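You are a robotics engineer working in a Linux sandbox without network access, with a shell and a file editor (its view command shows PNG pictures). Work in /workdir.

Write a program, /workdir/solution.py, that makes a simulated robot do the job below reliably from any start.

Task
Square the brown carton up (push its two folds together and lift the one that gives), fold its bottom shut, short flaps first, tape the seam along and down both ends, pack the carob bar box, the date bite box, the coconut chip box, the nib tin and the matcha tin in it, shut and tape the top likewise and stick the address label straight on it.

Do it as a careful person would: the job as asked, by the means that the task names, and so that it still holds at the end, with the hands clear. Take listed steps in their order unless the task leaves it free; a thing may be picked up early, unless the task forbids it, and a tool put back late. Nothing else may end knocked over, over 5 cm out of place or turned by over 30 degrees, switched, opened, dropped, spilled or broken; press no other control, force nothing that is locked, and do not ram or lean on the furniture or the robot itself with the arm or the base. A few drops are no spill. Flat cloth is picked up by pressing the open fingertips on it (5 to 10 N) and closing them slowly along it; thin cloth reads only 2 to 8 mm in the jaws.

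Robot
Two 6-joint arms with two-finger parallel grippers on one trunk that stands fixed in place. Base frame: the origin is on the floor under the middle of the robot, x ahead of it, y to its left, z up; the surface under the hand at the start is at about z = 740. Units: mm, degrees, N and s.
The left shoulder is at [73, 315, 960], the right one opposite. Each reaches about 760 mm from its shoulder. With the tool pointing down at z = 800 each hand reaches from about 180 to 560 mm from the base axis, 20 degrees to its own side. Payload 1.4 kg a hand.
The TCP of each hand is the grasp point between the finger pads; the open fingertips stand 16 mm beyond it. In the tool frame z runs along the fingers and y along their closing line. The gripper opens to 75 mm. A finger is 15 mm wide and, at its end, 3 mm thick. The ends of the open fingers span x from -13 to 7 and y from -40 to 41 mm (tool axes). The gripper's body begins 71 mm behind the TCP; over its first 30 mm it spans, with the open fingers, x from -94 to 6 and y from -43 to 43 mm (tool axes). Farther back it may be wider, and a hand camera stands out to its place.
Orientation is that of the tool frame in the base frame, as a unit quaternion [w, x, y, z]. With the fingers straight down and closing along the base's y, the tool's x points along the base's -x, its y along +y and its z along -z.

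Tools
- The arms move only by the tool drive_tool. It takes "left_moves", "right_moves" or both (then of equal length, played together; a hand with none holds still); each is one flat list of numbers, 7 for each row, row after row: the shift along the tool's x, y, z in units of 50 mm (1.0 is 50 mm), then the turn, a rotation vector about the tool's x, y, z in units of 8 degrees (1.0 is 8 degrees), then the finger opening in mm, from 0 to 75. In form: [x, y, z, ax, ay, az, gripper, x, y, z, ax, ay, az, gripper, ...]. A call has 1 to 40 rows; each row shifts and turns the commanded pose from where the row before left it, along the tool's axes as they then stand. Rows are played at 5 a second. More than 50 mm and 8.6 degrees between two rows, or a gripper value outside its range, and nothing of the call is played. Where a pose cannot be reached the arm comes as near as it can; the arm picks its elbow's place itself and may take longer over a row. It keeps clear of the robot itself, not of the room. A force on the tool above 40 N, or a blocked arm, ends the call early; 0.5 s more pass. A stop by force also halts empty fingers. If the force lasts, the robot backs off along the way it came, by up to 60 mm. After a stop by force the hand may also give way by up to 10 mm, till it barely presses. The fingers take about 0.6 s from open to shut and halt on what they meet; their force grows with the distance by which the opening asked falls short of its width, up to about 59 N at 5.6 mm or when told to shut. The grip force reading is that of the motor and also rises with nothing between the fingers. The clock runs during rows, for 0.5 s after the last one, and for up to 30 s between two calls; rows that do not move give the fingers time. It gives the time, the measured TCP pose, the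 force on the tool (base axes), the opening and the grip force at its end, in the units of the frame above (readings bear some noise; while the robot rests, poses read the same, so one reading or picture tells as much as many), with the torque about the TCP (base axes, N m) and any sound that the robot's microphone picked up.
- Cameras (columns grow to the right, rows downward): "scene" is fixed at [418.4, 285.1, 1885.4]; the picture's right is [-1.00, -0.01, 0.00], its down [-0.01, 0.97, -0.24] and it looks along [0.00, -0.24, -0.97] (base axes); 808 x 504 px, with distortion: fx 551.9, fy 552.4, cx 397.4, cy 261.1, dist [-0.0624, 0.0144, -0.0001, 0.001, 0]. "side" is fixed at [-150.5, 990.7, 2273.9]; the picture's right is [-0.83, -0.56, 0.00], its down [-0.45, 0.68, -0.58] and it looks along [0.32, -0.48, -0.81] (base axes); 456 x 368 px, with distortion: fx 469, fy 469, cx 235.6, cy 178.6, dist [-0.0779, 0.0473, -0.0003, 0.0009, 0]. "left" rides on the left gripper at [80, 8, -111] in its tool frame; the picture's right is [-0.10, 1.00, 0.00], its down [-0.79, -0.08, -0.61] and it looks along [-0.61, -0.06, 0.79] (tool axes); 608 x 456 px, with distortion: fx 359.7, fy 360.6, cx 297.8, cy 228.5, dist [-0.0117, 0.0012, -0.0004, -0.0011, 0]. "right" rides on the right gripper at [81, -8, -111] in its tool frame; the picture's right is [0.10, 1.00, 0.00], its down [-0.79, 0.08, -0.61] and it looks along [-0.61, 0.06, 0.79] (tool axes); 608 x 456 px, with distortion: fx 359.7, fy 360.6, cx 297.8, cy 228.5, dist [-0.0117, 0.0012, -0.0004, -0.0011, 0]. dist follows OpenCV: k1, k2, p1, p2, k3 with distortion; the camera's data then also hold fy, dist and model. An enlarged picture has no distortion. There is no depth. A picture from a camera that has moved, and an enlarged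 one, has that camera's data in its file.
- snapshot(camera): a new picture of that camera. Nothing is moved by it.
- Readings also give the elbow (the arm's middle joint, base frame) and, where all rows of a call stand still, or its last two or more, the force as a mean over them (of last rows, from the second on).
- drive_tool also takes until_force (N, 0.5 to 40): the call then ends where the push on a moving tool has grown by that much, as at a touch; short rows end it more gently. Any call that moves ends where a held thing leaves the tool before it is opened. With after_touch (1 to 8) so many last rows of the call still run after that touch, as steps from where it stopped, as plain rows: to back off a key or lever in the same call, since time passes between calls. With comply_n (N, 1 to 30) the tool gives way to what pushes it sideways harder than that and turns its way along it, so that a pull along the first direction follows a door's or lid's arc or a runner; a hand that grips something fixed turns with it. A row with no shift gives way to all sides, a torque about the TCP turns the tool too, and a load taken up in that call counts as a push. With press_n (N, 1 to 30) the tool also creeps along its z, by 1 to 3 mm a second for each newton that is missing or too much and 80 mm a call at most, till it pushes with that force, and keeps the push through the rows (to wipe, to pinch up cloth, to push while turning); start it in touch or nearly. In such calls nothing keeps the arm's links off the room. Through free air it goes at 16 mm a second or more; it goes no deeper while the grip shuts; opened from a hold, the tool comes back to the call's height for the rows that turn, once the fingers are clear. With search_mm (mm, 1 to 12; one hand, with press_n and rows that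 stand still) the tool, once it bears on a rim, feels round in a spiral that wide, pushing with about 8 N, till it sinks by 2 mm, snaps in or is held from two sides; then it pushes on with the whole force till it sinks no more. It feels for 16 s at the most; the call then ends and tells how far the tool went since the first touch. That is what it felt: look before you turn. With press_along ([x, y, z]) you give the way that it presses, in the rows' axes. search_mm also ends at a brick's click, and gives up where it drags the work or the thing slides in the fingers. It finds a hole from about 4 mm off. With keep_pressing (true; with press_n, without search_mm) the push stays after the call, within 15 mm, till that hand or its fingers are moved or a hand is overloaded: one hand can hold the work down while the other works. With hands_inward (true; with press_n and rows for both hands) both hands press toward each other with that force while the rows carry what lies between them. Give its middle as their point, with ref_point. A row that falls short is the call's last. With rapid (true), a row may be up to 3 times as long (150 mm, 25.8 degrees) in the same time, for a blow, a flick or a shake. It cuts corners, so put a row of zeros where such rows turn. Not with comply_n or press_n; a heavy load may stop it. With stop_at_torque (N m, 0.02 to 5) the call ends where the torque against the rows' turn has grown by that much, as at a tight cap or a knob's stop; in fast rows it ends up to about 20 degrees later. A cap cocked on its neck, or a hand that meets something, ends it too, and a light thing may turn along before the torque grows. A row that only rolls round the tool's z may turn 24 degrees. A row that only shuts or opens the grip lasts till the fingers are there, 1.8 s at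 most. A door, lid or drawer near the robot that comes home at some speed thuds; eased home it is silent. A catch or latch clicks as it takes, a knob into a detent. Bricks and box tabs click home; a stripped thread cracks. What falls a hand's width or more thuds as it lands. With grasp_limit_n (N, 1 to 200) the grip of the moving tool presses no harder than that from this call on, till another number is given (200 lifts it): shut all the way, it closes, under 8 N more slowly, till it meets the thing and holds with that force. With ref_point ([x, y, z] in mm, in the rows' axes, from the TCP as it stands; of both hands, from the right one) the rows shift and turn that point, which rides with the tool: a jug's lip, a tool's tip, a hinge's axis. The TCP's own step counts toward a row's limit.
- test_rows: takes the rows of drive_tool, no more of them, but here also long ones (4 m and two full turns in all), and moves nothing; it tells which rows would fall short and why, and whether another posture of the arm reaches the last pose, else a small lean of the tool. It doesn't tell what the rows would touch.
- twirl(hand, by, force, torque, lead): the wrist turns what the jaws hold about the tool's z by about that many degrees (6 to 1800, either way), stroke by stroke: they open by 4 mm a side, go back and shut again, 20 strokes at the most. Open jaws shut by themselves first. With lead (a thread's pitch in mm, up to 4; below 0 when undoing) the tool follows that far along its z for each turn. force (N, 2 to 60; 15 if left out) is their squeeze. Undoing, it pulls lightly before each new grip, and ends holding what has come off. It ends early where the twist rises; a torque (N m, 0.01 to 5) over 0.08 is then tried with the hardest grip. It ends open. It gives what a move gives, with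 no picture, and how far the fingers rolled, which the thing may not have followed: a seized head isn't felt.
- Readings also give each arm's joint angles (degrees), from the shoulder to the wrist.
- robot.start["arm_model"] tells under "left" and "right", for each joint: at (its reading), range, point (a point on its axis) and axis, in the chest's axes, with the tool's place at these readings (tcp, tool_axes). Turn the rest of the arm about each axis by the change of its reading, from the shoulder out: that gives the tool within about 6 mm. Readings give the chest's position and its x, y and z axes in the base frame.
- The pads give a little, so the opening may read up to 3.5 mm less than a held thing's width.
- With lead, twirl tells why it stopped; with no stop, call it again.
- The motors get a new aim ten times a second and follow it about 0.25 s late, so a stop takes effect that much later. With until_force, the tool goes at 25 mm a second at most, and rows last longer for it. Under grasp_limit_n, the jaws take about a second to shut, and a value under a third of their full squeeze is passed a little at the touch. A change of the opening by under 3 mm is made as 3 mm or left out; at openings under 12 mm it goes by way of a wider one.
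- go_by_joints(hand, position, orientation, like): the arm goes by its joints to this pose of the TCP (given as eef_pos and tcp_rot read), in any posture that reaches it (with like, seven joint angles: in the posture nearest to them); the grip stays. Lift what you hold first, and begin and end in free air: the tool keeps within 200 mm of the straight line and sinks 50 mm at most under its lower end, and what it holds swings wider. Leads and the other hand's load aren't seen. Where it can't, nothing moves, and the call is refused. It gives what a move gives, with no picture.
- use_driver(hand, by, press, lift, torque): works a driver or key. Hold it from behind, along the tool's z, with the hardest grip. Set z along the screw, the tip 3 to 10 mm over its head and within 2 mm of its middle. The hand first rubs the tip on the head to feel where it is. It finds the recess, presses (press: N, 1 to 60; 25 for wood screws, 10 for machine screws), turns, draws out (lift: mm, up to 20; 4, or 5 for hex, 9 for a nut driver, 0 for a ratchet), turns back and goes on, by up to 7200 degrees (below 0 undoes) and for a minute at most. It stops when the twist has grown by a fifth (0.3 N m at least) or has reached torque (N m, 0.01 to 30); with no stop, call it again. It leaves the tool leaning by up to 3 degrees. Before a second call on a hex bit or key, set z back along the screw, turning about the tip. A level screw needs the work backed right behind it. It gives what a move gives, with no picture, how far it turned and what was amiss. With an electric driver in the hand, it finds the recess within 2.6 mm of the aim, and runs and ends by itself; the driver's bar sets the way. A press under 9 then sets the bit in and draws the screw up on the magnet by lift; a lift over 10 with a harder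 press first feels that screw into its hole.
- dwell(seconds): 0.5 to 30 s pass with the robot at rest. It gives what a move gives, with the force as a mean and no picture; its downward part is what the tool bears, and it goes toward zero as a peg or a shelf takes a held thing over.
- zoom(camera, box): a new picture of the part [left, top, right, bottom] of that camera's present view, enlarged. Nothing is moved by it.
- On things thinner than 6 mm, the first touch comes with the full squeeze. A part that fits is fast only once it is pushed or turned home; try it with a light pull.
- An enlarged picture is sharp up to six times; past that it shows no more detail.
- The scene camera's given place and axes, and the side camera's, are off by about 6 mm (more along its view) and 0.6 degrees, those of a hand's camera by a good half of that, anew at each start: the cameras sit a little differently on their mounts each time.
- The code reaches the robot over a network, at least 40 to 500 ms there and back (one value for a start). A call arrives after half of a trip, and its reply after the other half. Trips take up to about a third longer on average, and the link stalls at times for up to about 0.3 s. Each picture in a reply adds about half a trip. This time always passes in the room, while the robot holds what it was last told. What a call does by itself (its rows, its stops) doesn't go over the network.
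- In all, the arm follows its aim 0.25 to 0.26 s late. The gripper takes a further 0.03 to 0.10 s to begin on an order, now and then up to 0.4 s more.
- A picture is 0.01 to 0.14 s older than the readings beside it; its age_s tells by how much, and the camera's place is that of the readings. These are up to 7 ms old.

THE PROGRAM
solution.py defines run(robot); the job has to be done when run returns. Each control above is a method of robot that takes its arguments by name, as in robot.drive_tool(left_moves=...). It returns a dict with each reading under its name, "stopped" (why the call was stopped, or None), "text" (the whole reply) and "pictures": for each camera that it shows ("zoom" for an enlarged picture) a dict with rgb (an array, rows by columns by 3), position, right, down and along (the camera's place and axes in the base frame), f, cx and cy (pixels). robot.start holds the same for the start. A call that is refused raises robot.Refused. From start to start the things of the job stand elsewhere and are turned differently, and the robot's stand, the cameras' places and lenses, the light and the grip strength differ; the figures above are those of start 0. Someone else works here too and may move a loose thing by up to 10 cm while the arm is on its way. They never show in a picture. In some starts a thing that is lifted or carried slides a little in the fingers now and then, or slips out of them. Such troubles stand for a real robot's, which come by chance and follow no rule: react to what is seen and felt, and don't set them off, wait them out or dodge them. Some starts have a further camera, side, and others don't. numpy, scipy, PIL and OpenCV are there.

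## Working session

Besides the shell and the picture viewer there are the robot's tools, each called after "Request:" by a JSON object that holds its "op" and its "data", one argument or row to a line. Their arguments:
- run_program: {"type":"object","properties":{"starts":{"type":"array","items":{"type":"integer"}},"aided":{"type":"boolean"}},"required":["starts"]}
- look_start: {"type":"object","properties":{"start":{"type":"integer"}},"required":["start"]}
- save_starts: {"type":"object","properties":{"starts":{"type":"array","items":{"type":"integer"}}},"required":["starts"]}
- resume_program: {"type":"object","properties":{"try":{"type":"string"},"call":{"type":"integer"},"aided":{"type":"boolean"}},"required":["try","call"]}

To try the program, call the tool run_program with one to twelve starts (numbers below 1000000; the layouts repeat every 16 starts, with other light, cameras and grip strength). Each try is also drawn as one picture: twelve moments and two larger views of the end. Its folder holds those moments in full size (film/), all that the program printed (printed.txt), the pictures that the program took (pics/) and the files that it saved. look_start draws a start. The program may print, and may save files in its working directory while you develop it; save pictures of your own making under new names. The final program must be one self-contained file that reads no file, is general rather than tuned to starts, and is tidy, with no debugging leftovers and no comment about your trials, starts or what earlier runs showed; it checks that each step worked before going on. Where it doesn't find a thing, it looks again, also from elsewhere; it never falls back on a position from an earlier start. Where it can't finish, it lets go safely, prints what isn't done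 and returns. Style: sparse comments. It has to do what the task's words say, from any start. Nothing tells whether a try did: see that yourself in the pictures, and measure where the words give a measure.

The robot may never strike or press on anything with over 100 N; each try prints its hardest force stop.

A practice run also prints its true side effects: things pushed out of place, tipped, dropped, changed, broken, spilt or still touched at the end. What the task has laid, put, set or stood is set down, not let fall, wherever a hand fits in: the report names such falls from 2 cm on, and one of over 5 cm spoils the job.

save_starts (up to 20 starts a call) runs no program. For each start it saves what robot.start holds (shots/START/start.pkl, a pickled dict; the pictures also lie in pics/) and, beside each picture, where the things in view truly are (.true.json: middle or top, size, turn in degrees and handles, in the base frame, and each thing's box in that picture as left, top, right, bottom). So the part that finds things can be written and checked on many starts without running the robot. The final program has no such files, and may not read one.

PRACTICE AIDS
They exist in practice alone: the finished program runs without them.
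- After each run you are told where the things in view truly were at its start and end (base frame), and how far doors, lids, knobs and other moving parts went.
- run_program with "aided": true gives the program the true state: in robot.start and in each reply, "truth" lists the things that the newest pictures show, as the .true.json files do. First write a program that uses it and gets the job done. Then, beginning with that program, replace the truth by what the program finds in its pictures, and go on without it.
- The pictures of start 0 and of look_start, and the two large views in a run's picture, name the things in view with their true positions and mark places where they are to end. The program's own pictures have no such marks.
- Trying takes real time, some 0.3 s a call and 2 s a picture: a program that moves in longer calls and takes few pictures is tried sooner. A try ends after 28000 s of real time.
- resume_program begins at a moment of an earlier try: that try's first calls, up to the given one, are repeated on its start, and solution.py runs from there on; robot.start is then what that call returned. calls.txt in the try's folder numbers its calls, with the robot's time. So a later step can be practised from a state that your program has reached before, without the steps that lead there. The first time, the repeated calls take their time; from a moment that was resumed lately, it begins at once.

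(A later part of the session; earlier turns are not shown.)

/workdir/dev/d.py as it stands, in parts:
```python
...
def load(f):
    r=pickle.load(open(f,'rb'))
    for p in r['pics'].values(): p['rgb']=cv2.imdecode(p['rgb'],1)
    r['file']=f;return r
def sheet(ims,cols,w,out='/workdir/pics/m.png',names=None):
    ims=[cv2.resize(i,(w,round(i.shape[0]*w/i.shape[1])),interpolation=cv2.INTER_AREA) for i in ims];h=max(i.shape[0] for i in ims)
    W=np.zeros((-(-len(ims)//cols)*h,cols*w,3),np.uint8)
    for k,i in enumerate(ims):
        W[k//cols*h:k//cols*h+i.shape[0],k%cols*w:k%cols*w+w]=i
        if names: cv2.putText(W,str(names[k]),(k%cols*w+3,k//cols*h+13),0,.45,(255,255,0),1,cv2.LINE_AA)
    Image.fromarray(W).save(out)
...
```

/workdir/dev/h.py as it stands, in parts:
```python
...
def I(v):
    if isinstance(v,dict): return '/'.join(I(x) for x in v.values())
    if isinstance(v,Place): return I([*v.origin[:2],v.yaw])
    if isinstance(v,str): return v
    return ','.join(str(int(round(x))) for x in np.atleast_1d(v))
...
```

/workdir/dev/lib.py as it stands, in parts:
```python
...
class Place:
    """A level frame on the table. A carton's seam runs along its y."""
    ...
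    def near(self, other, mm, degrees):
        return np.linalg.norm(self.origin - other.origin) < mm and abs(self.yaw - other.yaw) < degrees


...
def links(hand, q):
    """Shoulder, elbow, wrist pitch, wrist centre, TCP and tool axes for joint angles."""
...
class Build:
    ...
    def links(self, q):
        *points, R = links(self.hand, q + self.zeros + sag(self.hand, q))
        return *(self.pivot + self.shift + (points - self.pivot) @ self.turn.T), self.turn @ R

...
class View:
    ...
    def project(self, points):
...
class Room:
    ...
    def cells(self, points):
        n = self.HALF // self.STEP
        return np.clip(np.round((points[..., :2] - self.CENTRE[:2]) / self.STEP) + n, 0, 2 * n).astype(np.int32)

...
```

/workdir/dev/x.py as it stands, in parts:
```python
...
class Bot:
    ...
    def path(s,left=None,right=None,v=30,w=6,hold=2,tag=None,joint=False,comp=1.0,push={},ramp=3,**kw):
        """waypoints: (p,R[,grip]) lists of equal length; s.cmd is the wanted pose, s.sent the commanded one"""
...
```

```bash
cd /workdir && cat dev/h.py; cat dev/d.py; sed -n 610,632p runs/132_start34/calls.txt | cut -c1-200
```

```text
"""development harness: truth-backed eyes, notes, resume"""
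import sys,pickle,glob
from lib import *
import lib
from PIL import Image
np.set_printoptions(precision=1,suppress=True,linewidth=200)
def I(v):
    if isinstance(v,dict): return '/'.join(I(x) for x in v.values())
    if isinstance(v,Place): return I([*v.origin[:2],v.yaw])
    if isinstance(v,str): return v
    return ','.join(str(int(round(x))) for x in np.atleast_1d(v))
Place.__repr__=lambda s:I(s)
sys.path.insert(0,'/workdir/dev')
from core import project,rays,on_plane
def true_flat(T):
    """precise flat pose from all listed parts"""
    M={'brown carton':(0,0),'front top flap':(89,0),'front bottom flap':(-89,0),'back wall':(0,-150),'back top flap':(89,-150),'back bottom flap':(-89,-150),
       'left wall':(0,35.2),'left top flap':(85,35.2),'left bottom flap':(-85,35.2),'right wall':(0,-185),'right top flap':(85,-185),'right bottom flap':(-85,-185)}
    assert sum(k in T for k in M)>1
    ks=[k for k in M if k in T];A=np.array([complex(*M[k]) for k in ks]);B=np.array([complex(*T[k]['centre'][:2]) for k in ks])
    r=np.sum((B-B.mean())*np.conj(A-A.mean()));r/=abs(r);o=B.mean()-r*A.mean()
    return Place(o.real,o.imag,deg(np.angle(r)))
_sight=lib.sight_flat
def sight_rec(view,flat):
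    r=_sight(view,flat);a=DevArms.one
    pickle.dump(dict(flat=flat,r=r,q={h:a.joints(h) for h in SIDE},rgb=cv2.imencode('.jpg',view.rgb,[1,95])[1],open=np.packbits(view.open>0),view={k:getattr(view,k) for k in('position','axes','focal','centre','dist')}),open(f'sight_{a.calls:04d}.pkl','wb'));return r
lib.sight_flat=sight_rec
class DevArms(Arms):
    calls=0;job=None
    def __init__(s,robot): DevArms.one=s;super().__init__(robot);s.truth={};s.take(robot.start)
    def take(s,r):
        for t in r.get('truth') or []: s.truth[t['name'].replace('brown carton ','')]=dict(t,seen=s.calls)
    def call(s,control,**kw):
        s.calls+=1;r=super().call(control,**kw);s.take(r)
        if r.get('stopped'):s.job.note('STOP',r['stopped'][:160])
        for l in r['text'].split('\n'):
            if control=='drive_tool' and not l.startswith(('left_','right_','chest','time_s','left joints','right joints','truth','stop','heard')): s.job.note('##',l[:200])
        return r
    def move(s,left=None,right=None,**kw):
        for h,W in(('left',left),('right',right)):
            W=[(w[0],s.aim[h][1] if w[1] is None else w[1]) for w in W or [] if w[0] is not None]
            if W and margin(h,W)<2: w=min(W,key=lambda w:ik(h,*w)[1]);s.job.note('!! reach',h,I(margin(h,W)),I(w[0]),I(ik(h,*w)[0]))
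        s.job.save();super().move(left,right,**kw);s.job.save()
    def dwell(s,t): super().dwell(t);s.job.save()
class TrueEyes:
    def __init__(s,arms): s.arms=arms
    def snap(s,*cams):
        for c in cams or('scene','side'):
            if c in s.arms.robot.start.get('pictures',{c:0}) or c!='side' or s.arms.robot.start['time_s']>0:
                try:s.arms.call('snapshot',camera=c)
                except Trouble:pass
        return {k:t for k,t in s.arms.truth.items() if t['seen']>=s.arms.calls-1}
    def survey(s):
        s.snap();T=s.arms.truth;g=[V(*T[k]['centre']) for k in('carob bar box','coconut chip box')];b=g[0]+(g[1]-g[0])*110/155
        s.table_front=b[0]-175;s.free_span=(T['red tape gun']['centre'][1]+90,b[1]-80);s.note('span',s.free_span,s.table_front)
    def note(s,*a):s.arms.job.note(*a)
    def flat(s,guess=None):
        t=s.snap()['brown carton'];p=Place(*t['centre'][:2],wrap(t['yaw']+90));s.note('flat',p);return p
    def gun(s,guess=None):
        s.snap();t=s.arms.truth['red tape gun'];p=Place(*t['centre'][:2],t['yaw']);s.note('gun',p,t['tilt']);return p
    def label(s,guess=None):
        s.snap();t=s.arms.truth['address label'];return Place(*t['centre'][:2],t['yaw']+90)
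    def good(s,name):
        s.snap('scene','left');t=s.arms.truth[name];p=Place(*t['centre'][:2],wrap(t['yaw']+90,180) if 'box' in name else 88)
        s.note(name,s.arms.job.box.local(V(*t['centre'])),wrap(t['yaw']+90-s.arms.job.box.yaw,180),t.get('tilt',0),'old'*(t['seen']<s.arms.calls-1));return p
    def fit(s,show=True):
        T=s.snap();M={'brown carton':V(-76.5,0,0),'back wall':V(76.5,0,0),'left wall':V(0,111.5,0),'right wall':V(0,-111.5,0)}
        for e,k0 in(('top',1),('bottom',-1)):
            for n,d in(('front',V(-1,0,0)),('back',V(1,0,0)),('left',V(0,1,0)),('right',V(0,-1,0))):
                k=f'{n} {e} flap'
                if k in T: a=rad(T[k]['now']);M[k]=d*(V(76.5,111.5,0)-36*np.sin(a))+V(0,0,k0*(51+36*np.cos(a)))
        ks=[k for k in M if k in T];A=np.array([M[k] for k in ks]);B=np.array([T[k]['centre'] for k in ks])
        U,S,Vt=np.linalg.svd((B-B.mean(0)).T@(A-A.mean(0)));R=U@Vt;c=B.mean(0)-R@A.mean(0);yaw=heading(R[:,1])-90
        if show:s.note('box',c,wrap(yaw-45,180)+45,'top',R[:,2]*100,' '.join(''.join(w[0] for w in k.split()[:2])+f"{T[k]['now']:.0f}" for k in sorted(ks,key=lambda x:x.split()[1:2]+[x]) if 'now' in T[k] and k not in('back wall',)))
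        s.T=T;return c,wrap(yaw-45,180)+45,R
    def tube(s,guess):
        c,yaw,R=s.fit();return Place(*c[:2],yaw),[s.T[k]['now'] for k in('left wall','right wall','back wall') if k in s.T][0]
    def box(s,guess,top,short,long):
        c,yaw,R=s.fit();assert abs(R[2,2])>.97;return Place(*c[:2],yaw)
class RecEyes(TrueEyes):
    """true eyes that keep the pictures"""
    def rec(s,kind,args,P=None,r=0,cam='scene'):
        a=s.arms;pics={cam:a.call('snapshot',camera=cam)['pictures'][cam]};n0=a.calls
        if r:
            c=pics[cam];uv=project(c,P);k=r*c['f']/((np.array(P)-c['position'])@c['along']);H,W=c['rgb'].shape[:2]
            box=[int(x) for x in(max(0,uv[0]-k*W/H),max(0,uv[1]-k),min(W,uv[0]+k*W/H),min(H,uv[1]+k))]
            try:pics['zoom']=a.call('zoom',camera=cam,box=box)['pictures']['zoom']
            except Trouble:pass
        T={k:t for k,t in a.truth.items() if t['seen']>=n0}
        pics={k:dict(p,rgb=cv2.imencode('.png',p['rgb'])[1]) for k,p in pics.items()}
        pickle.dump(dict(kind=kind,args=args,pics=pics,truth=T,old=dict(a.truth),now={k:v for k,v in a.now.items() if k not in('pictures','truth')}),open(f'look_{n0:04d}_{kind}.pkl','wb'))
        s.last=T;return T
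    def snap(s,*cams): return s.last
    def survey(s):
        s.rec('survey',(),V(430,-20,740),330);s.rec('side',(),cam='side') if 'side' in s.arms.robot.start['pictures'] else 0
        s.rec('survey',());super().survey()
    def flat(s,guess=None):
        s.rec('flat',(guess,),guess.at(0,-75,0) if guess else V(430,-70,740),230);return super().flat()
    def gun(s,guess=None):
        s.rec('gun',(guess,),s.arms.truth['red tape gun']['centre'],170);return super().gun()
    def gun_below(s,guess): s.rec('gun_below',(guess,),cam='right')
    def label(s,guess=None):
        if guess:s.rec('label_near',(guess,),cam='right')
        else:s.rec('label',(),s.arms.truth['address label']['centre'],110)
        return super().label()
    def good(s,name,guess=None):
        if guess:s.rec('good_below',(name,guess),cam='left')
        else:s.rec('good',(name,),s.arms.truth[name]['centre'],130 if 'carob' in name else 0)
        return super().good(name)
    def tube(s,guess):
        s.rec('tube',(guess,),guess.at(0,0,80),200);return super().tube(guess)
    def box(s,guess,top,short,long):
        s.rec('box',(guess,top,short,long),guess.at(0,0,top*.7),190 if top>150 else 170);return super().box(guess,top,short,long)
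STEPS='survey square stand fold_flaps tape turn_over pack fold_flaps tape gun_back stick_label'.split()
class Dev(Job):
    quiet=()
    def __init__(s,robot,eyes=Eyes):
        old=lib.Arms,lib.Eyes;lib.Arms,lib.Eyes=DevArms,eyes;super().__init__(robot);lib.Arms,lib.Eyes=old;s.arms.job=s
        if robot.start['time_s']>0:
            key=s.key();best=(1e9,None)
            for f in sorted(glob.glob('/workdir/runs/*/state2.pkl'))[::-1][:60]:
                with open(f,'rb') as fh:
                    try:
                        while 1:
                            k,v=pickle.load(fh);e=np.abs(k-key)[1:].sum()+0.1*abs(k-key)[0]
                            if e<best[0]-1e-6 or (e<best[0]+1e-6 and best[2]==f): best=(e,v,f)
                    except EOFError: pass
            for o,d in zip((s,s.arms,s.eyes),pickle.loads(best[1])): o.__dict__.update(d)
            d=pickle.load(open(glob.glob('/workdir/rooms/%s.pkl'%s.tag)[0],'rb'));s.room,s.eyes.fixed=d
            print('resumed at',s.arms.calls,'err',round(best[0],2));assert best[0]<15
    def lab(s,n):
        a=s.arms;s.view('side',s.box.at(-33,10,130),100,n);s.eyes.snap('scene');t=a.truth['address label']
        s.note(n,s.box.local(V(*t['centre'])),wrap(t['yaw']-s.box.yaw,180),t['tilt'],V(*t['foot_top_z'])-846,'tip',s.box.local(a.tip('right')),a.width('right'))
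    off=None
    def saw(s,what,cam,view,found,score,least,guess=None):
        a=s.arms;T={k:t for k,t in a.truth.items() if t['seen']>=a.calls-4};out=[];p=found if isinstance(found,Place) else found[0];t=None
        try:
            if what=='flat carton':
                t=true_flat(T)
                if (s.off is None or a.calls<12) and score>least: s.off=p.origin-t.origin
            elif what=='shut carton': found=(found[0],found[1]*100);t=None
            elif 'carton' in what:
                e=TrueEyes(a);e.snap=lambda *x:T;c,yaw,R=e.fit(False);t=Place(*c[:2],yaw);end='bottom' if R[2,2]<0 else 'top'
                out=['true',' '.join(k.split()[0][0]+I(T[k]['now']) if k in T else '-' for k in ['left wall']+[f'{n} {end} flap' for n in('back','front','left','right')])]+([I(R[:,2]*100)] if abs(R[2,2])<.99 and what=='carton' else [])
            elif what=='below': t=Place(*(guess.origin-s.off)[:2],guess.yaw)
            else: k=T['red tape gun' if 'gun' in what else what];t=Place(*k['centre'][:2],k['yaw']+(0 if 'gun' in what else 90))
        except Exception as e: pass
        err=['err',I([*(p.origin-s.off-t.origin)[:2],wrap(p.yaw-t.yaw,180)])] if t and s.off is not None else []
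        s.note('saw' if score>least else 'MISSED',what,cam or 'hand',p,*([] if p is found else found[1:]),'%.2f'%score,*err,*out)
        pickle.dump(dict(what=what,cam=cam,found=found,score=score,guess=guess,truth=T,top=s.top,off=s.off,rgb=cv2.imencode('.png',view.rgb)[1],open=np.packbits(view.open>0),
            view={k:getattr(view,k) for k in('position','axes','focal','centre','dist')}),open(f'saw_{a.calls:04d}_{what.split()[-1] if what!="flat carton" else "flat"}.pkl','wb'))
    def survey(s):
        import uuid;s.tag=uuid.uuid4().hex;super().survey();pickle.dump((s.room,s.eyes.fixed),open('/workdir/rooms/%s.pkl'%s.tag,'wb'))
    def state(s,name,cam=None,r=230,z=150):
        a=s.arms;n=a.calls
        if cam: s.view(cam,s.box.at(0,0,z),r,name)
        for c in s.eyes.fixed:
            if c!=cam: a.call('snapshot',camera=c)
        T={k:t for k,t in a.truth.items() if t['seen']>n};e=TrueEyes(a);e.snap=lambda *x:T;c,yaw,R=e.fit(False);end='bottom' if R[2,2]<0.5 else 'top'
        w=[T[k]['now'] for k in('left wall','right wall') if k in T]+[180-T[k]['now'] for k in('back wall',) if k in T]
        print(name,f'#{n}',I(c+s.off-V(0,0,740)),I(yaw),'up',I(R[:,2]*100),'wall',I(w[:1]),' '.join(k[0]+I(T[k]['now']) if k in T else '-' for k in [f'{n} {end} flap' for n in('back','front','left','right')]))
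    def trace(s,every=1,cam=None,**kw):
        a=s.arms;old=a.move;k=[0]
        def move(*x,**y):
            old(*x,**y);k[0]+=1
            if k[0]%every==0: s.state('t%02d'%k[0],cam,**kw)
        a.move=move
    def key(s): n=s.arms.now;return np.r_[n['time_s'],n['left_eef_pos'],n['right_eef_pos']]
    def save(s):
        v=[{k:x for k,x in o.__dict__.items() if k not in('arms','eyes','robot','now','job','quiet','cams','note','last','room','fixed','move')} for o in(s,s.arms,s.eyes)]
        with open('state2.pkl','ab') as f: pickle.dump((s.key(),pickle.dumps(v)),f)
    def note(s,*a):
        t=' '.join([f'#{s.arms.calls}',*[I(x) for x in a]]);open('log.txt','a').write(t+'\n')
        if a[:2]==('FAILED','END') or (a[0] not in s.quiet and s.quiet!='all'): print(t)
    def do(s,*names):
        for n in names:
            try: n() if callable(n) else getattr(s,n)()
            except Trouble as e:
                import traceback;s.note('FAILED','END',str(e),str([f.name for f in traceback.extract_tb(e.__traceback__)][1:]));return False
            s.save();open('log.txt','a').write(f"== {getattr(n,'__name__',n)} done #{s.arms.calls} t{s.arms.now['time_s']:.0f}\n")
        return True
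    def view(s,cam,P,r,name):
        if not hasattr(s,'cams'): s.cams={}
        if cam in SIDE or cam not in s.cams: s.cams[cam]=s.arms.call('snapshot',camera=cam)['pictures'][cam]
        c=p=s.cams[cam]
        if r:
            uv=project(c,P);k=max(15,r*c['f']/((np.array(P)-c['position'])@c['along']));H,W=c['rgb'].shape[:2];uv=np.clip(uv,20,[W-20,H-20])
            p=s.arms.call('zoom',camera=cam,box=[int(x) for x in(max(0,uv[0]-k),max(0,uv[1]-k),min(W,uv[0]+k),min(H,uv[1]+k))])['pictures']['zoom']
        Image.fromarray(p['rgb']).save(name+'.png');pickle.dump((p,dict(s.arms.truth),{k:v for k,v in s.arms.now.items() if k not in('pictures','truth')}),open(name+'.pkl','wb'))
    def test(s,hand,w):
        a=s.arms;p,R=links(hand,a.build[hand].joints(*w[:2]))[4:];p0,R0=a.sent[hand]
        t=a.call('test_rows',**{hand+'_moves':np.r_[R0.T@(p-p0)/50,rotvec(R0.T@R)/8,w[2] or 70].tolist()})['text']
        return t
    def ends(s):
        """turns the finished carton so that the hands' cameras see both ends"""
        a=s.arms;s.view('scene',s.box.at(0,0,100),150,'end');b=s.box;g=Place(400,-20,10)
        c=b.at(0,-55,0);R=rz(-50)@ry(-12)@DOWN
        def w(t,z): return c+rz(b.yaw-t)@V(-88,145,z)-16*R[:,2],R,0
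        a.go('left',w(-10,170),by_joints=True);a.go('left',w(-10,45),speed=12);a.go('left',*[w(t,45) for t in range(0,56,5)],speed=8)
        a.go('left',w(45,45),w(45,170),speed=12);a.park();g=Place(*(c+rz(b.yaw-52)@V(0,55,0))[:2],b.yaw-52)
        for h,k in SIDE.items():
            R=rz(g.yaw-k*65)@ry(-28)@DOWN;p=g.at(0,113*k,50)-R@(V(80,8*k,-111)+250*V(-.39,0,.92))
            a.go(h,(p,R,75),by_joints=True,hold=3);s.view(h,None,0,'end_'+h);a.park(h)
"""offline data helpers"""
import sys;sys.path.insert(0,'/workdir/dev')
from h import *
def load(f):
    r=pickle.load(open(f,'rb'))
    for p in r['pics'].values(): p['rgb']=cv2.imdecode(p['rgb'],1)
    r['file']=f;return r
def sheet(ims,cols,w,out='/workdir/pics/m.png',names=None):
    ims=[cv2.resize(i,(w,round(i.shape[0]*w/i.shape[1])),interpolation=cv2.INTER_AREA) for i in ims];h=max(i.shape[0] for i in ims)
    W=np.zeros((-(-len(ims)//cols)*h,cols*w,3),np.uint8)
    for k,i in enumerate(ims):
        W[k//cols*h:k//cols*h+i.shape[0],k%cols*w:k%cols*w+w]=i
        if names: cv2.putText(W,str(names[k]),(k%cols*w+3,k//cols*h+13),0,.45,(255,255,0),1,cv2.LINE_AA)
    Image.fromarray(W).save(out)
def true_flat(T):
    """precise flat pose from all listed parts"""
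    M={'brown carton':(0,0),'front top flap':(89,0),'front bottom flap':(-89,0),'back wall':(0,-150),'back top flap':(89,-150),'back bottom flap':(-89,-150),
       'left wall':(0,35.2),'left top flap':(85,35.2),'left bottom flap':(-85,35.2),'right wall':(0,-185),'right top flap':(85,-185),'right bottom flap':(-85,-185)}
    ks=[k for k in M if k in T];A=np.array([complex(*M[k]) for k in ks]);B=np.array([complex(*T[k]['centre'][:2]) for k in ks])
    r=np.sum((B-B.mean())*np.conj(A-A.mean()));r/=abs(r);o=B.mean()-r*A.mean()
    return Place(o.real,o.imag,deg(np.angle(r)))
def draw(img,c,segs,col=(0,255,0)):
    for a,b in segs:
        P=np.linspace(a,b,12)
        if ((P-c['position'])@c['along']).min()<20: continue
        cv2.polylines(img,[np.round(project(c,P)*8).astype(np.int32)],False,col,1,cv2.LINE_AA,3)
    return img
def ortho(c,F,z,xr,yr,k,step=20):
    y,x=np.meshgrid(np.arange(yr[1],yr[0],-1/k),np.arange(xr[1],xr[0],-1/k))
    P=np.stack([x,y,0*x+z],-1)@F.axes.T+F.origin
    uv=project(c,P).astype(np.float32);im=cv2.remap(c['rgb'],uv[...,0],uv[...,1],cv2.INTER_CUBIC)
    for v in range(yr[0],yr[1],step): u=min(im.shape[1]-1,int((yr[1]-v)*k));cv2.putText(im,str(v),(u-10,10),0,.35,(255,255,255));im[12:20,u]=255
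    for v in range(xr[0],xr[1],step): u=min(im.shape[0]-1,int((xr[1]-v)*k));cv2.putText(im,str(v),(12,u+4),0,.35,(255,255,255));im[u,:10]=255
    return im
def true_view(c,r):
    """camera data shifted so that the flat carton lies at its true place"""
    F=true_flat(r['truth']);v=View(c);W=FLAT_ENDS@F.axes.T+F.origin;o=F.origin
    def model(n): return (W-o)@rz(n[2]).T*(1+n[3]/100)+o+V(n[0],n[1],0)
    n=np.zeros(4);n=n+Match(v,model,FLAT_WIDTHS,n,60).best(grid((30,1),(30,1),(1.5,.5),(0,1)),2)
    for _ in range(2): n=n+Match(v,model,FLAT_WIDTHS,n,10).refine(V(20,20,2,2),n,(3,2,1.5,1.5))
    return n,o

def reload(f):
    r=pickle.load(open(f,'rb'));w=r['view'];rgb=cv2.imdecode(r['rgb'],1)
    v=View(dict(rgb=rgb,position=w['position'],right=w['axes'][:,0],down=w['axes'][:,1],along=w['axes'][:,2],f=w['focal'][0],fy=w['focal'][1],cx=w['centre'][0],cy=w['centre'][1],dist=w['dist']))
    v.open=np.unpackbits(r['open'])[:v.open.size].reshape(v.open.shape).astype(np.float32);v.clear*=v.open;return v,r

def overlay(v,r,found=None):
    f=found or r['found'];im=v.rgb.copy()
    so=Solid(v,lying,f[0],[f[1]]) if len(f)==2 else Solid(v,lambda s,*a:standing(r['top'],s,a),f[0],[f[1],*f[2]])
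    F,E,_=so.placed(so.n)
    for e in v.project(E[unhidden(v.position,E.mean(1),F)]): cv2.line(im,*np.round(e).astype(int).tolist(),(0,255,0),1,cv2.LINE_AA)
    return im,so
610 1239.5 s drive_tool
611 1241.4 s drive_tool
612 1242.4 s drive_tool
613 1243.3 s drive_tool
614 1245.9 s drive_tool
615 1248.0 s drive_tool
616 1254.2 s drive_tool
617 1256.7 s drive_tool
618 1257.5 s go_by_joints
619 1261.1 s drive_tool
620 1262.2 s drive_tool
621 1263.2 s drive_tool
622 1265.2 s drive_tool
623 1266.9 s drive_tool
624 1268.4 s drive_tool
625 1269.2 s go_by_joints
626 1270.7 s drive_tool
627 1273.1 s drive_tool
628 1277.2 s drive_tool
629 1278.0 s go_by_joints
630 1278.9 s go_by_joints
631 1279.0 s zoom
632 1279.4 s zoom
```

View /workdir/runs/132_start34/film.png

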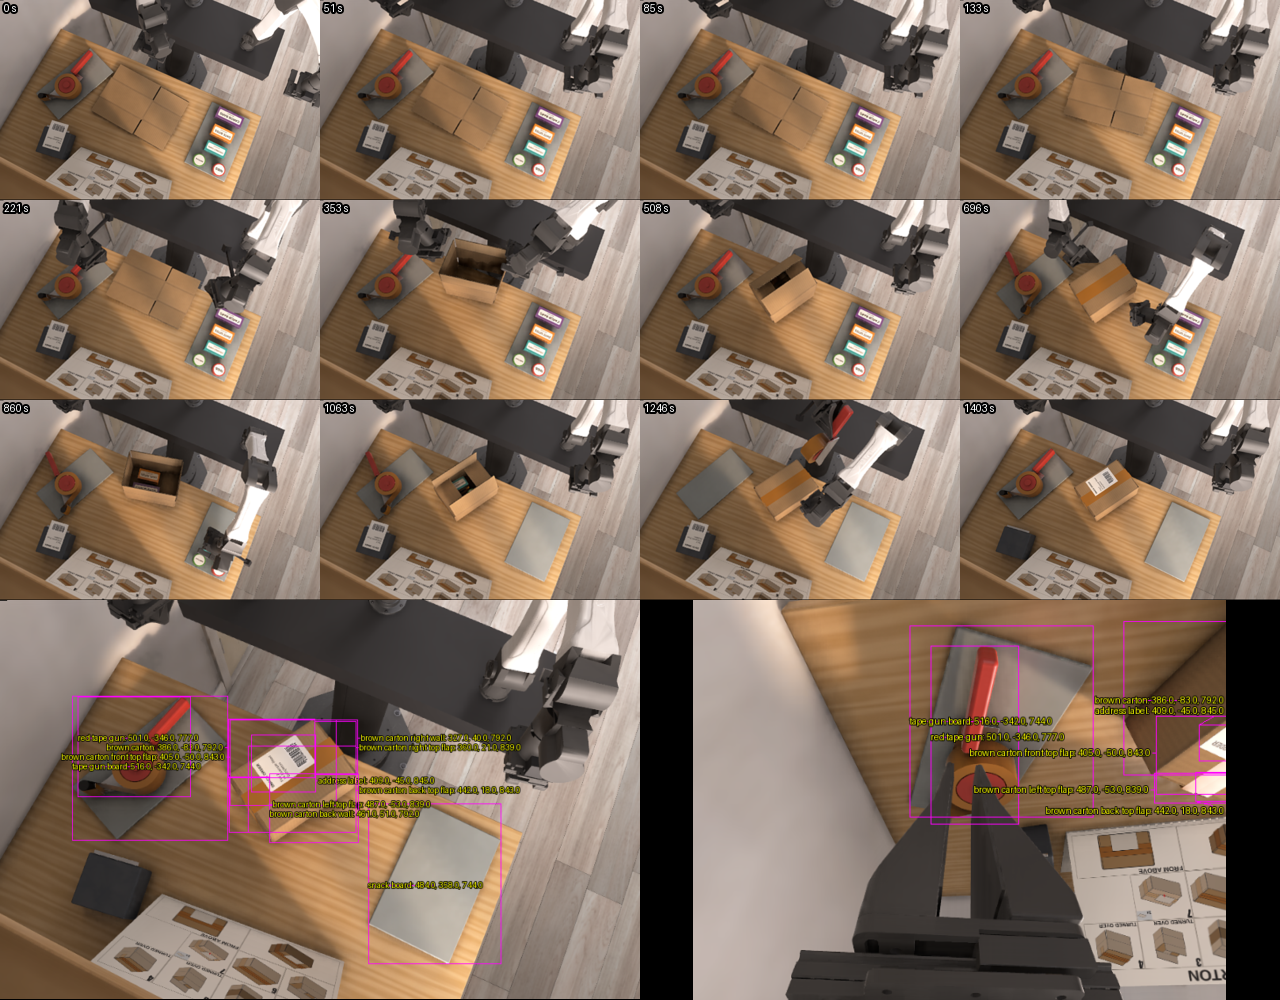

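```bash
cd /workdir/dev && cat > w1.py <<'E'
from d import *
import re,os
def state(run):
    with open(run+'/state2.pkl','rb') as f:
        v=None
        try:
            while 1: k,v=pickle.load(f)
        except EOFError: pass
    return pickle.loads(v)
for run in sorted(glob.glob('/workdir/runs/126_*')+glob.glob('/workdir/runs/128_*')+glob.glob('/workdir/runs/132_*')+glob.glob('/workdir/runs/131_*')):
    try:
        j=state(run)[0];room,fixed=pickle.load(open('/workdir/rooms/%s.pkl'%j['tag'],'rb'))
    except Exception as e: print(run,'-');continue
    log=open(run+'/log.txt').read();guns=re.findall(r'saw tape gun \w+ (-?\d+),(-?\d+),(-?\d+)',log)
    out=[];last=None
    for g in guns:
        g=Place(*map(float,g))
        if last and g.near(last,12,8): continue
        last=g;vals=[]
        for spot,A in((TAPE_GRIP,TAPE_HAND),(TURN_GRIP,TURN_HAND)):
            p,R=g.at(*spot+UP*(GUN_Z+120)),g.axes@A;q=ik('right',p,R)[0];L=links('right',q)
            c=room.cells(np.array(L[1:5]));vals.append(I(room.inland[c[:,1],c[:,0]][1:])+' tw%d'%q[5])
        out.append(f'{g}: {vals[0]} | {vals[1]}')
    print(os.path.basename(run),'LEANT'*('leant' in log),*out,sep='\n   ')
E
python w1.py
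```

```text
126_start0
   
   463,-344,-5: 69,81,153 tw175 | 108,129,141 tw-4
   481,-374,51: 108,105,162 tw104 | 147,144,153 tw-68
   462,-344,-5: 69,81,153 tw174 | 108,129,138 tw-4
126_start1
   
   388,-322,13: 72,84,153 tw151 | 111,132,141 tw-22
   399,-337,48: 135,138,186 tw107 | 159,171,177 tw-63
   385,-323,12: 69,81,150 tw152 | 108,126,138 tw-22
126_start12
   
   382,-504,7: 56,54,99 tw125 | 87,86,91 tw-46
   384,-507,26: 35,34,96 tw104 | 76,74,82 tw-67
   378,-504,6: 55,53,98 tw126 | 86,82,90 tw-45
126_start2
   
   511,-343,-12: 87,99,171 tw-174 | 126,147,156 tw4
   528,-377,51: 63,60,117 tw106 | 102,99,108 tw-67
   504,-342,-14: 81,93,162 tw-171 | 117,141,150 tw7
126_start3
   
   507,-313,12: 96,108,180 tw159 | 135,156,165 tw-17
   525,-334,56: 99,96,156 tw106 | 138,138,144 tw-67
   505,-318,12: 96,108,177 tw158 | 132,153,165 tw-18
126_start9
   
   464,-452,21: 93,99,156 tw125 | 132,147,150 tw-47
   470,-459,38: 99,96,141 tw106 | 132,126,132 tw-66
   464,-454,21: 93,99,153 tw125 | 132,144,147 tw-48
/workdir/runs/128_start11 -
128_start13
   
   457,-455,-3: 87,96,168 tw153 | 126,147,156 tw-22
   467,-475,37: 90,87,132 tw105 | 123,117,123 tw-67
   453,-459,-5: 84,93,165 tw154 | 123,141,150 tw-21
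/workdir/runs/128_start14 -
128_start15
   
   454,-346,8: 81,93,165 tw157 | 120,141,150 tw-19
131_start15
   
   458,-415,8: 87,96,168 tw145 | 126,144,153 tw-29
   466,-339,6: 90,102,174 tw161 | 129,153,162 tw-15
132_start32
   
   446,-346,-5: 72,87,159 tw174 | 111,135,144 tw-4
   465,-375,51: 108,105,163 tw103 | 147,144,150 tw-69
   443,-348,-7: 69,81,153 tw176 | 108,132,141 tw-3
132_start33
   
   369,-332,14: 84,96,165 tw146 | 123,144,153 tw-26
   379,-344,46: 127,126,195 tw106 | 167,172,180 tw-64
   368,-333,13: 84,93,165 tw147 | 120,141,150 tw-26
132_start34
   LEANT
   518,-349,-13: 84,99,168 tw-173 | 123,144,153 tw5
   535,-381,52: 66,66,123 tw105 | 105,105,111 tw-68
   529,-392,52: 57,54,111 tw103 | 96,93,99 tw-69
   507,-347,-15: 75,87,156 tw-171 | 111,135,144 tw7
132_start37
   
   355,-350,5: 90,99,171 tw152 | 129,147,159 tw-21
   367,-367,40: 132,129,174 tw107 | 165,159,165 tw-62
   352,-352,3: 84,96,168 tw154 | 123,144,153 tw-19
132_start38
   
   387,-340,8: 63,72,144 tw154 | 102,120,132 tw-20
   400,-358,47: 81,78,132 tw104 | 117,114,120 tw-66
   385,-345,7: 60,72,141 tw154 | 99,120,129 tw-20
132_start39
   
   465,-431,-7: 90,102,172 tw162 | 129,149,158 tw-14
   479,-461,40: 96,96,141 tw104 | 129,126,132 tw-68
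   463,-431,-9: 87,99,170 tw165 | 126,147,155 tw-12
132_start40
   
   483,-416,30: 147,147,183 tw121 | 177,171,177 tw-51
   487,-420,45: 126,123,174 tw105 | 162,159,165 tw-67
   481,-416,28: 144,150,186 tw123 | 180,174,177 tw-49
132_start42
   
   350,-388,9: 84,90,162 tw137 | 123,138,147 tw-34
   357,-399,37: 126,129,183 tw103 | 156,165,174 tw-66
   345,-389,8: 78,84,156 tw138 | 117,132,144 tw-33
132_start45
   LEANT
   453,-453,-3: 87,96,168 tw153 | 126,144,153 tw-22
   463,-472,37: 90,87,132 tw105 | 123,117,123 tw-67
   444,-525,37: 36,36,78 tw98 | 69,63,69 tw-74
132_start47
   
   459,-338,7: 84,96,168 tw160 | 123,144,156 tw-16
   463,-403,7: 87,99,168 tw149 | 126,147,156 tw-26
   473,-341,7: 99,111,183 tw160 | 138,159,168 tw-16
   489,-362,51: 169,171,222 tw106 | 198,207,213 tw-66
   458,-342,6: 84,96,168 tw160 | 123,144,153 tw-16
```

```bash
cd /workdir/dev && cat > w2.py <<'E'
from d import *
def state(run):
    with open(run+'/state2.pkl','rb') as f:
        v=None
        try:
            while 1: k,v=pickle.load(f)
        except EOFError: pass
    return pickle.loads(v)
ims=[];names=[]
for run in ['126_start12','132_start45','132_start34','132_start38','128_start14','128_start11']:
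    try:
        j=state('/workdir/runs/'+run)[0];room,fixed=pickle.load(open('/workdir/rooms/%s.pkl'%j['tag'],'rb'))
        im=fixed['scene'].rgb.copy();v=fixed['scene']
        ys,xs=np.nonzero(np.abs(room.inland)<3.5);n=room.HALF//room.STEP
        P=np.c_[(xs-n)*3+450,(ys-n)*3-100,0*xs+740]
        for u in v.project(P): cv2.circle(im,tuple(np.round(u).astype(int).tolist()),1,(0,255,0),-1)
    except Exception as e:
        print(run,e);im=np.array(Image.open(sorted(glob.glob('/workdir/shots/%s/pics/*scene.png'%run.split('start')[1]))[0]).convert('RGB'))
    ims.append(im);names.append(run)
sheet(ims,2,760,names=names)
E
python w2.py
```

```text
128_start14 [Errno 2] No such file or directory: '/workdir/rooms/0cefa81a8f44449cb718a04c1f7a8062.pkl'
128_start11 [Errno 2] No such file or directory: '/workdir/rooms/2c43e33b3fc34a0087c9385cc435b015.pkl'
```

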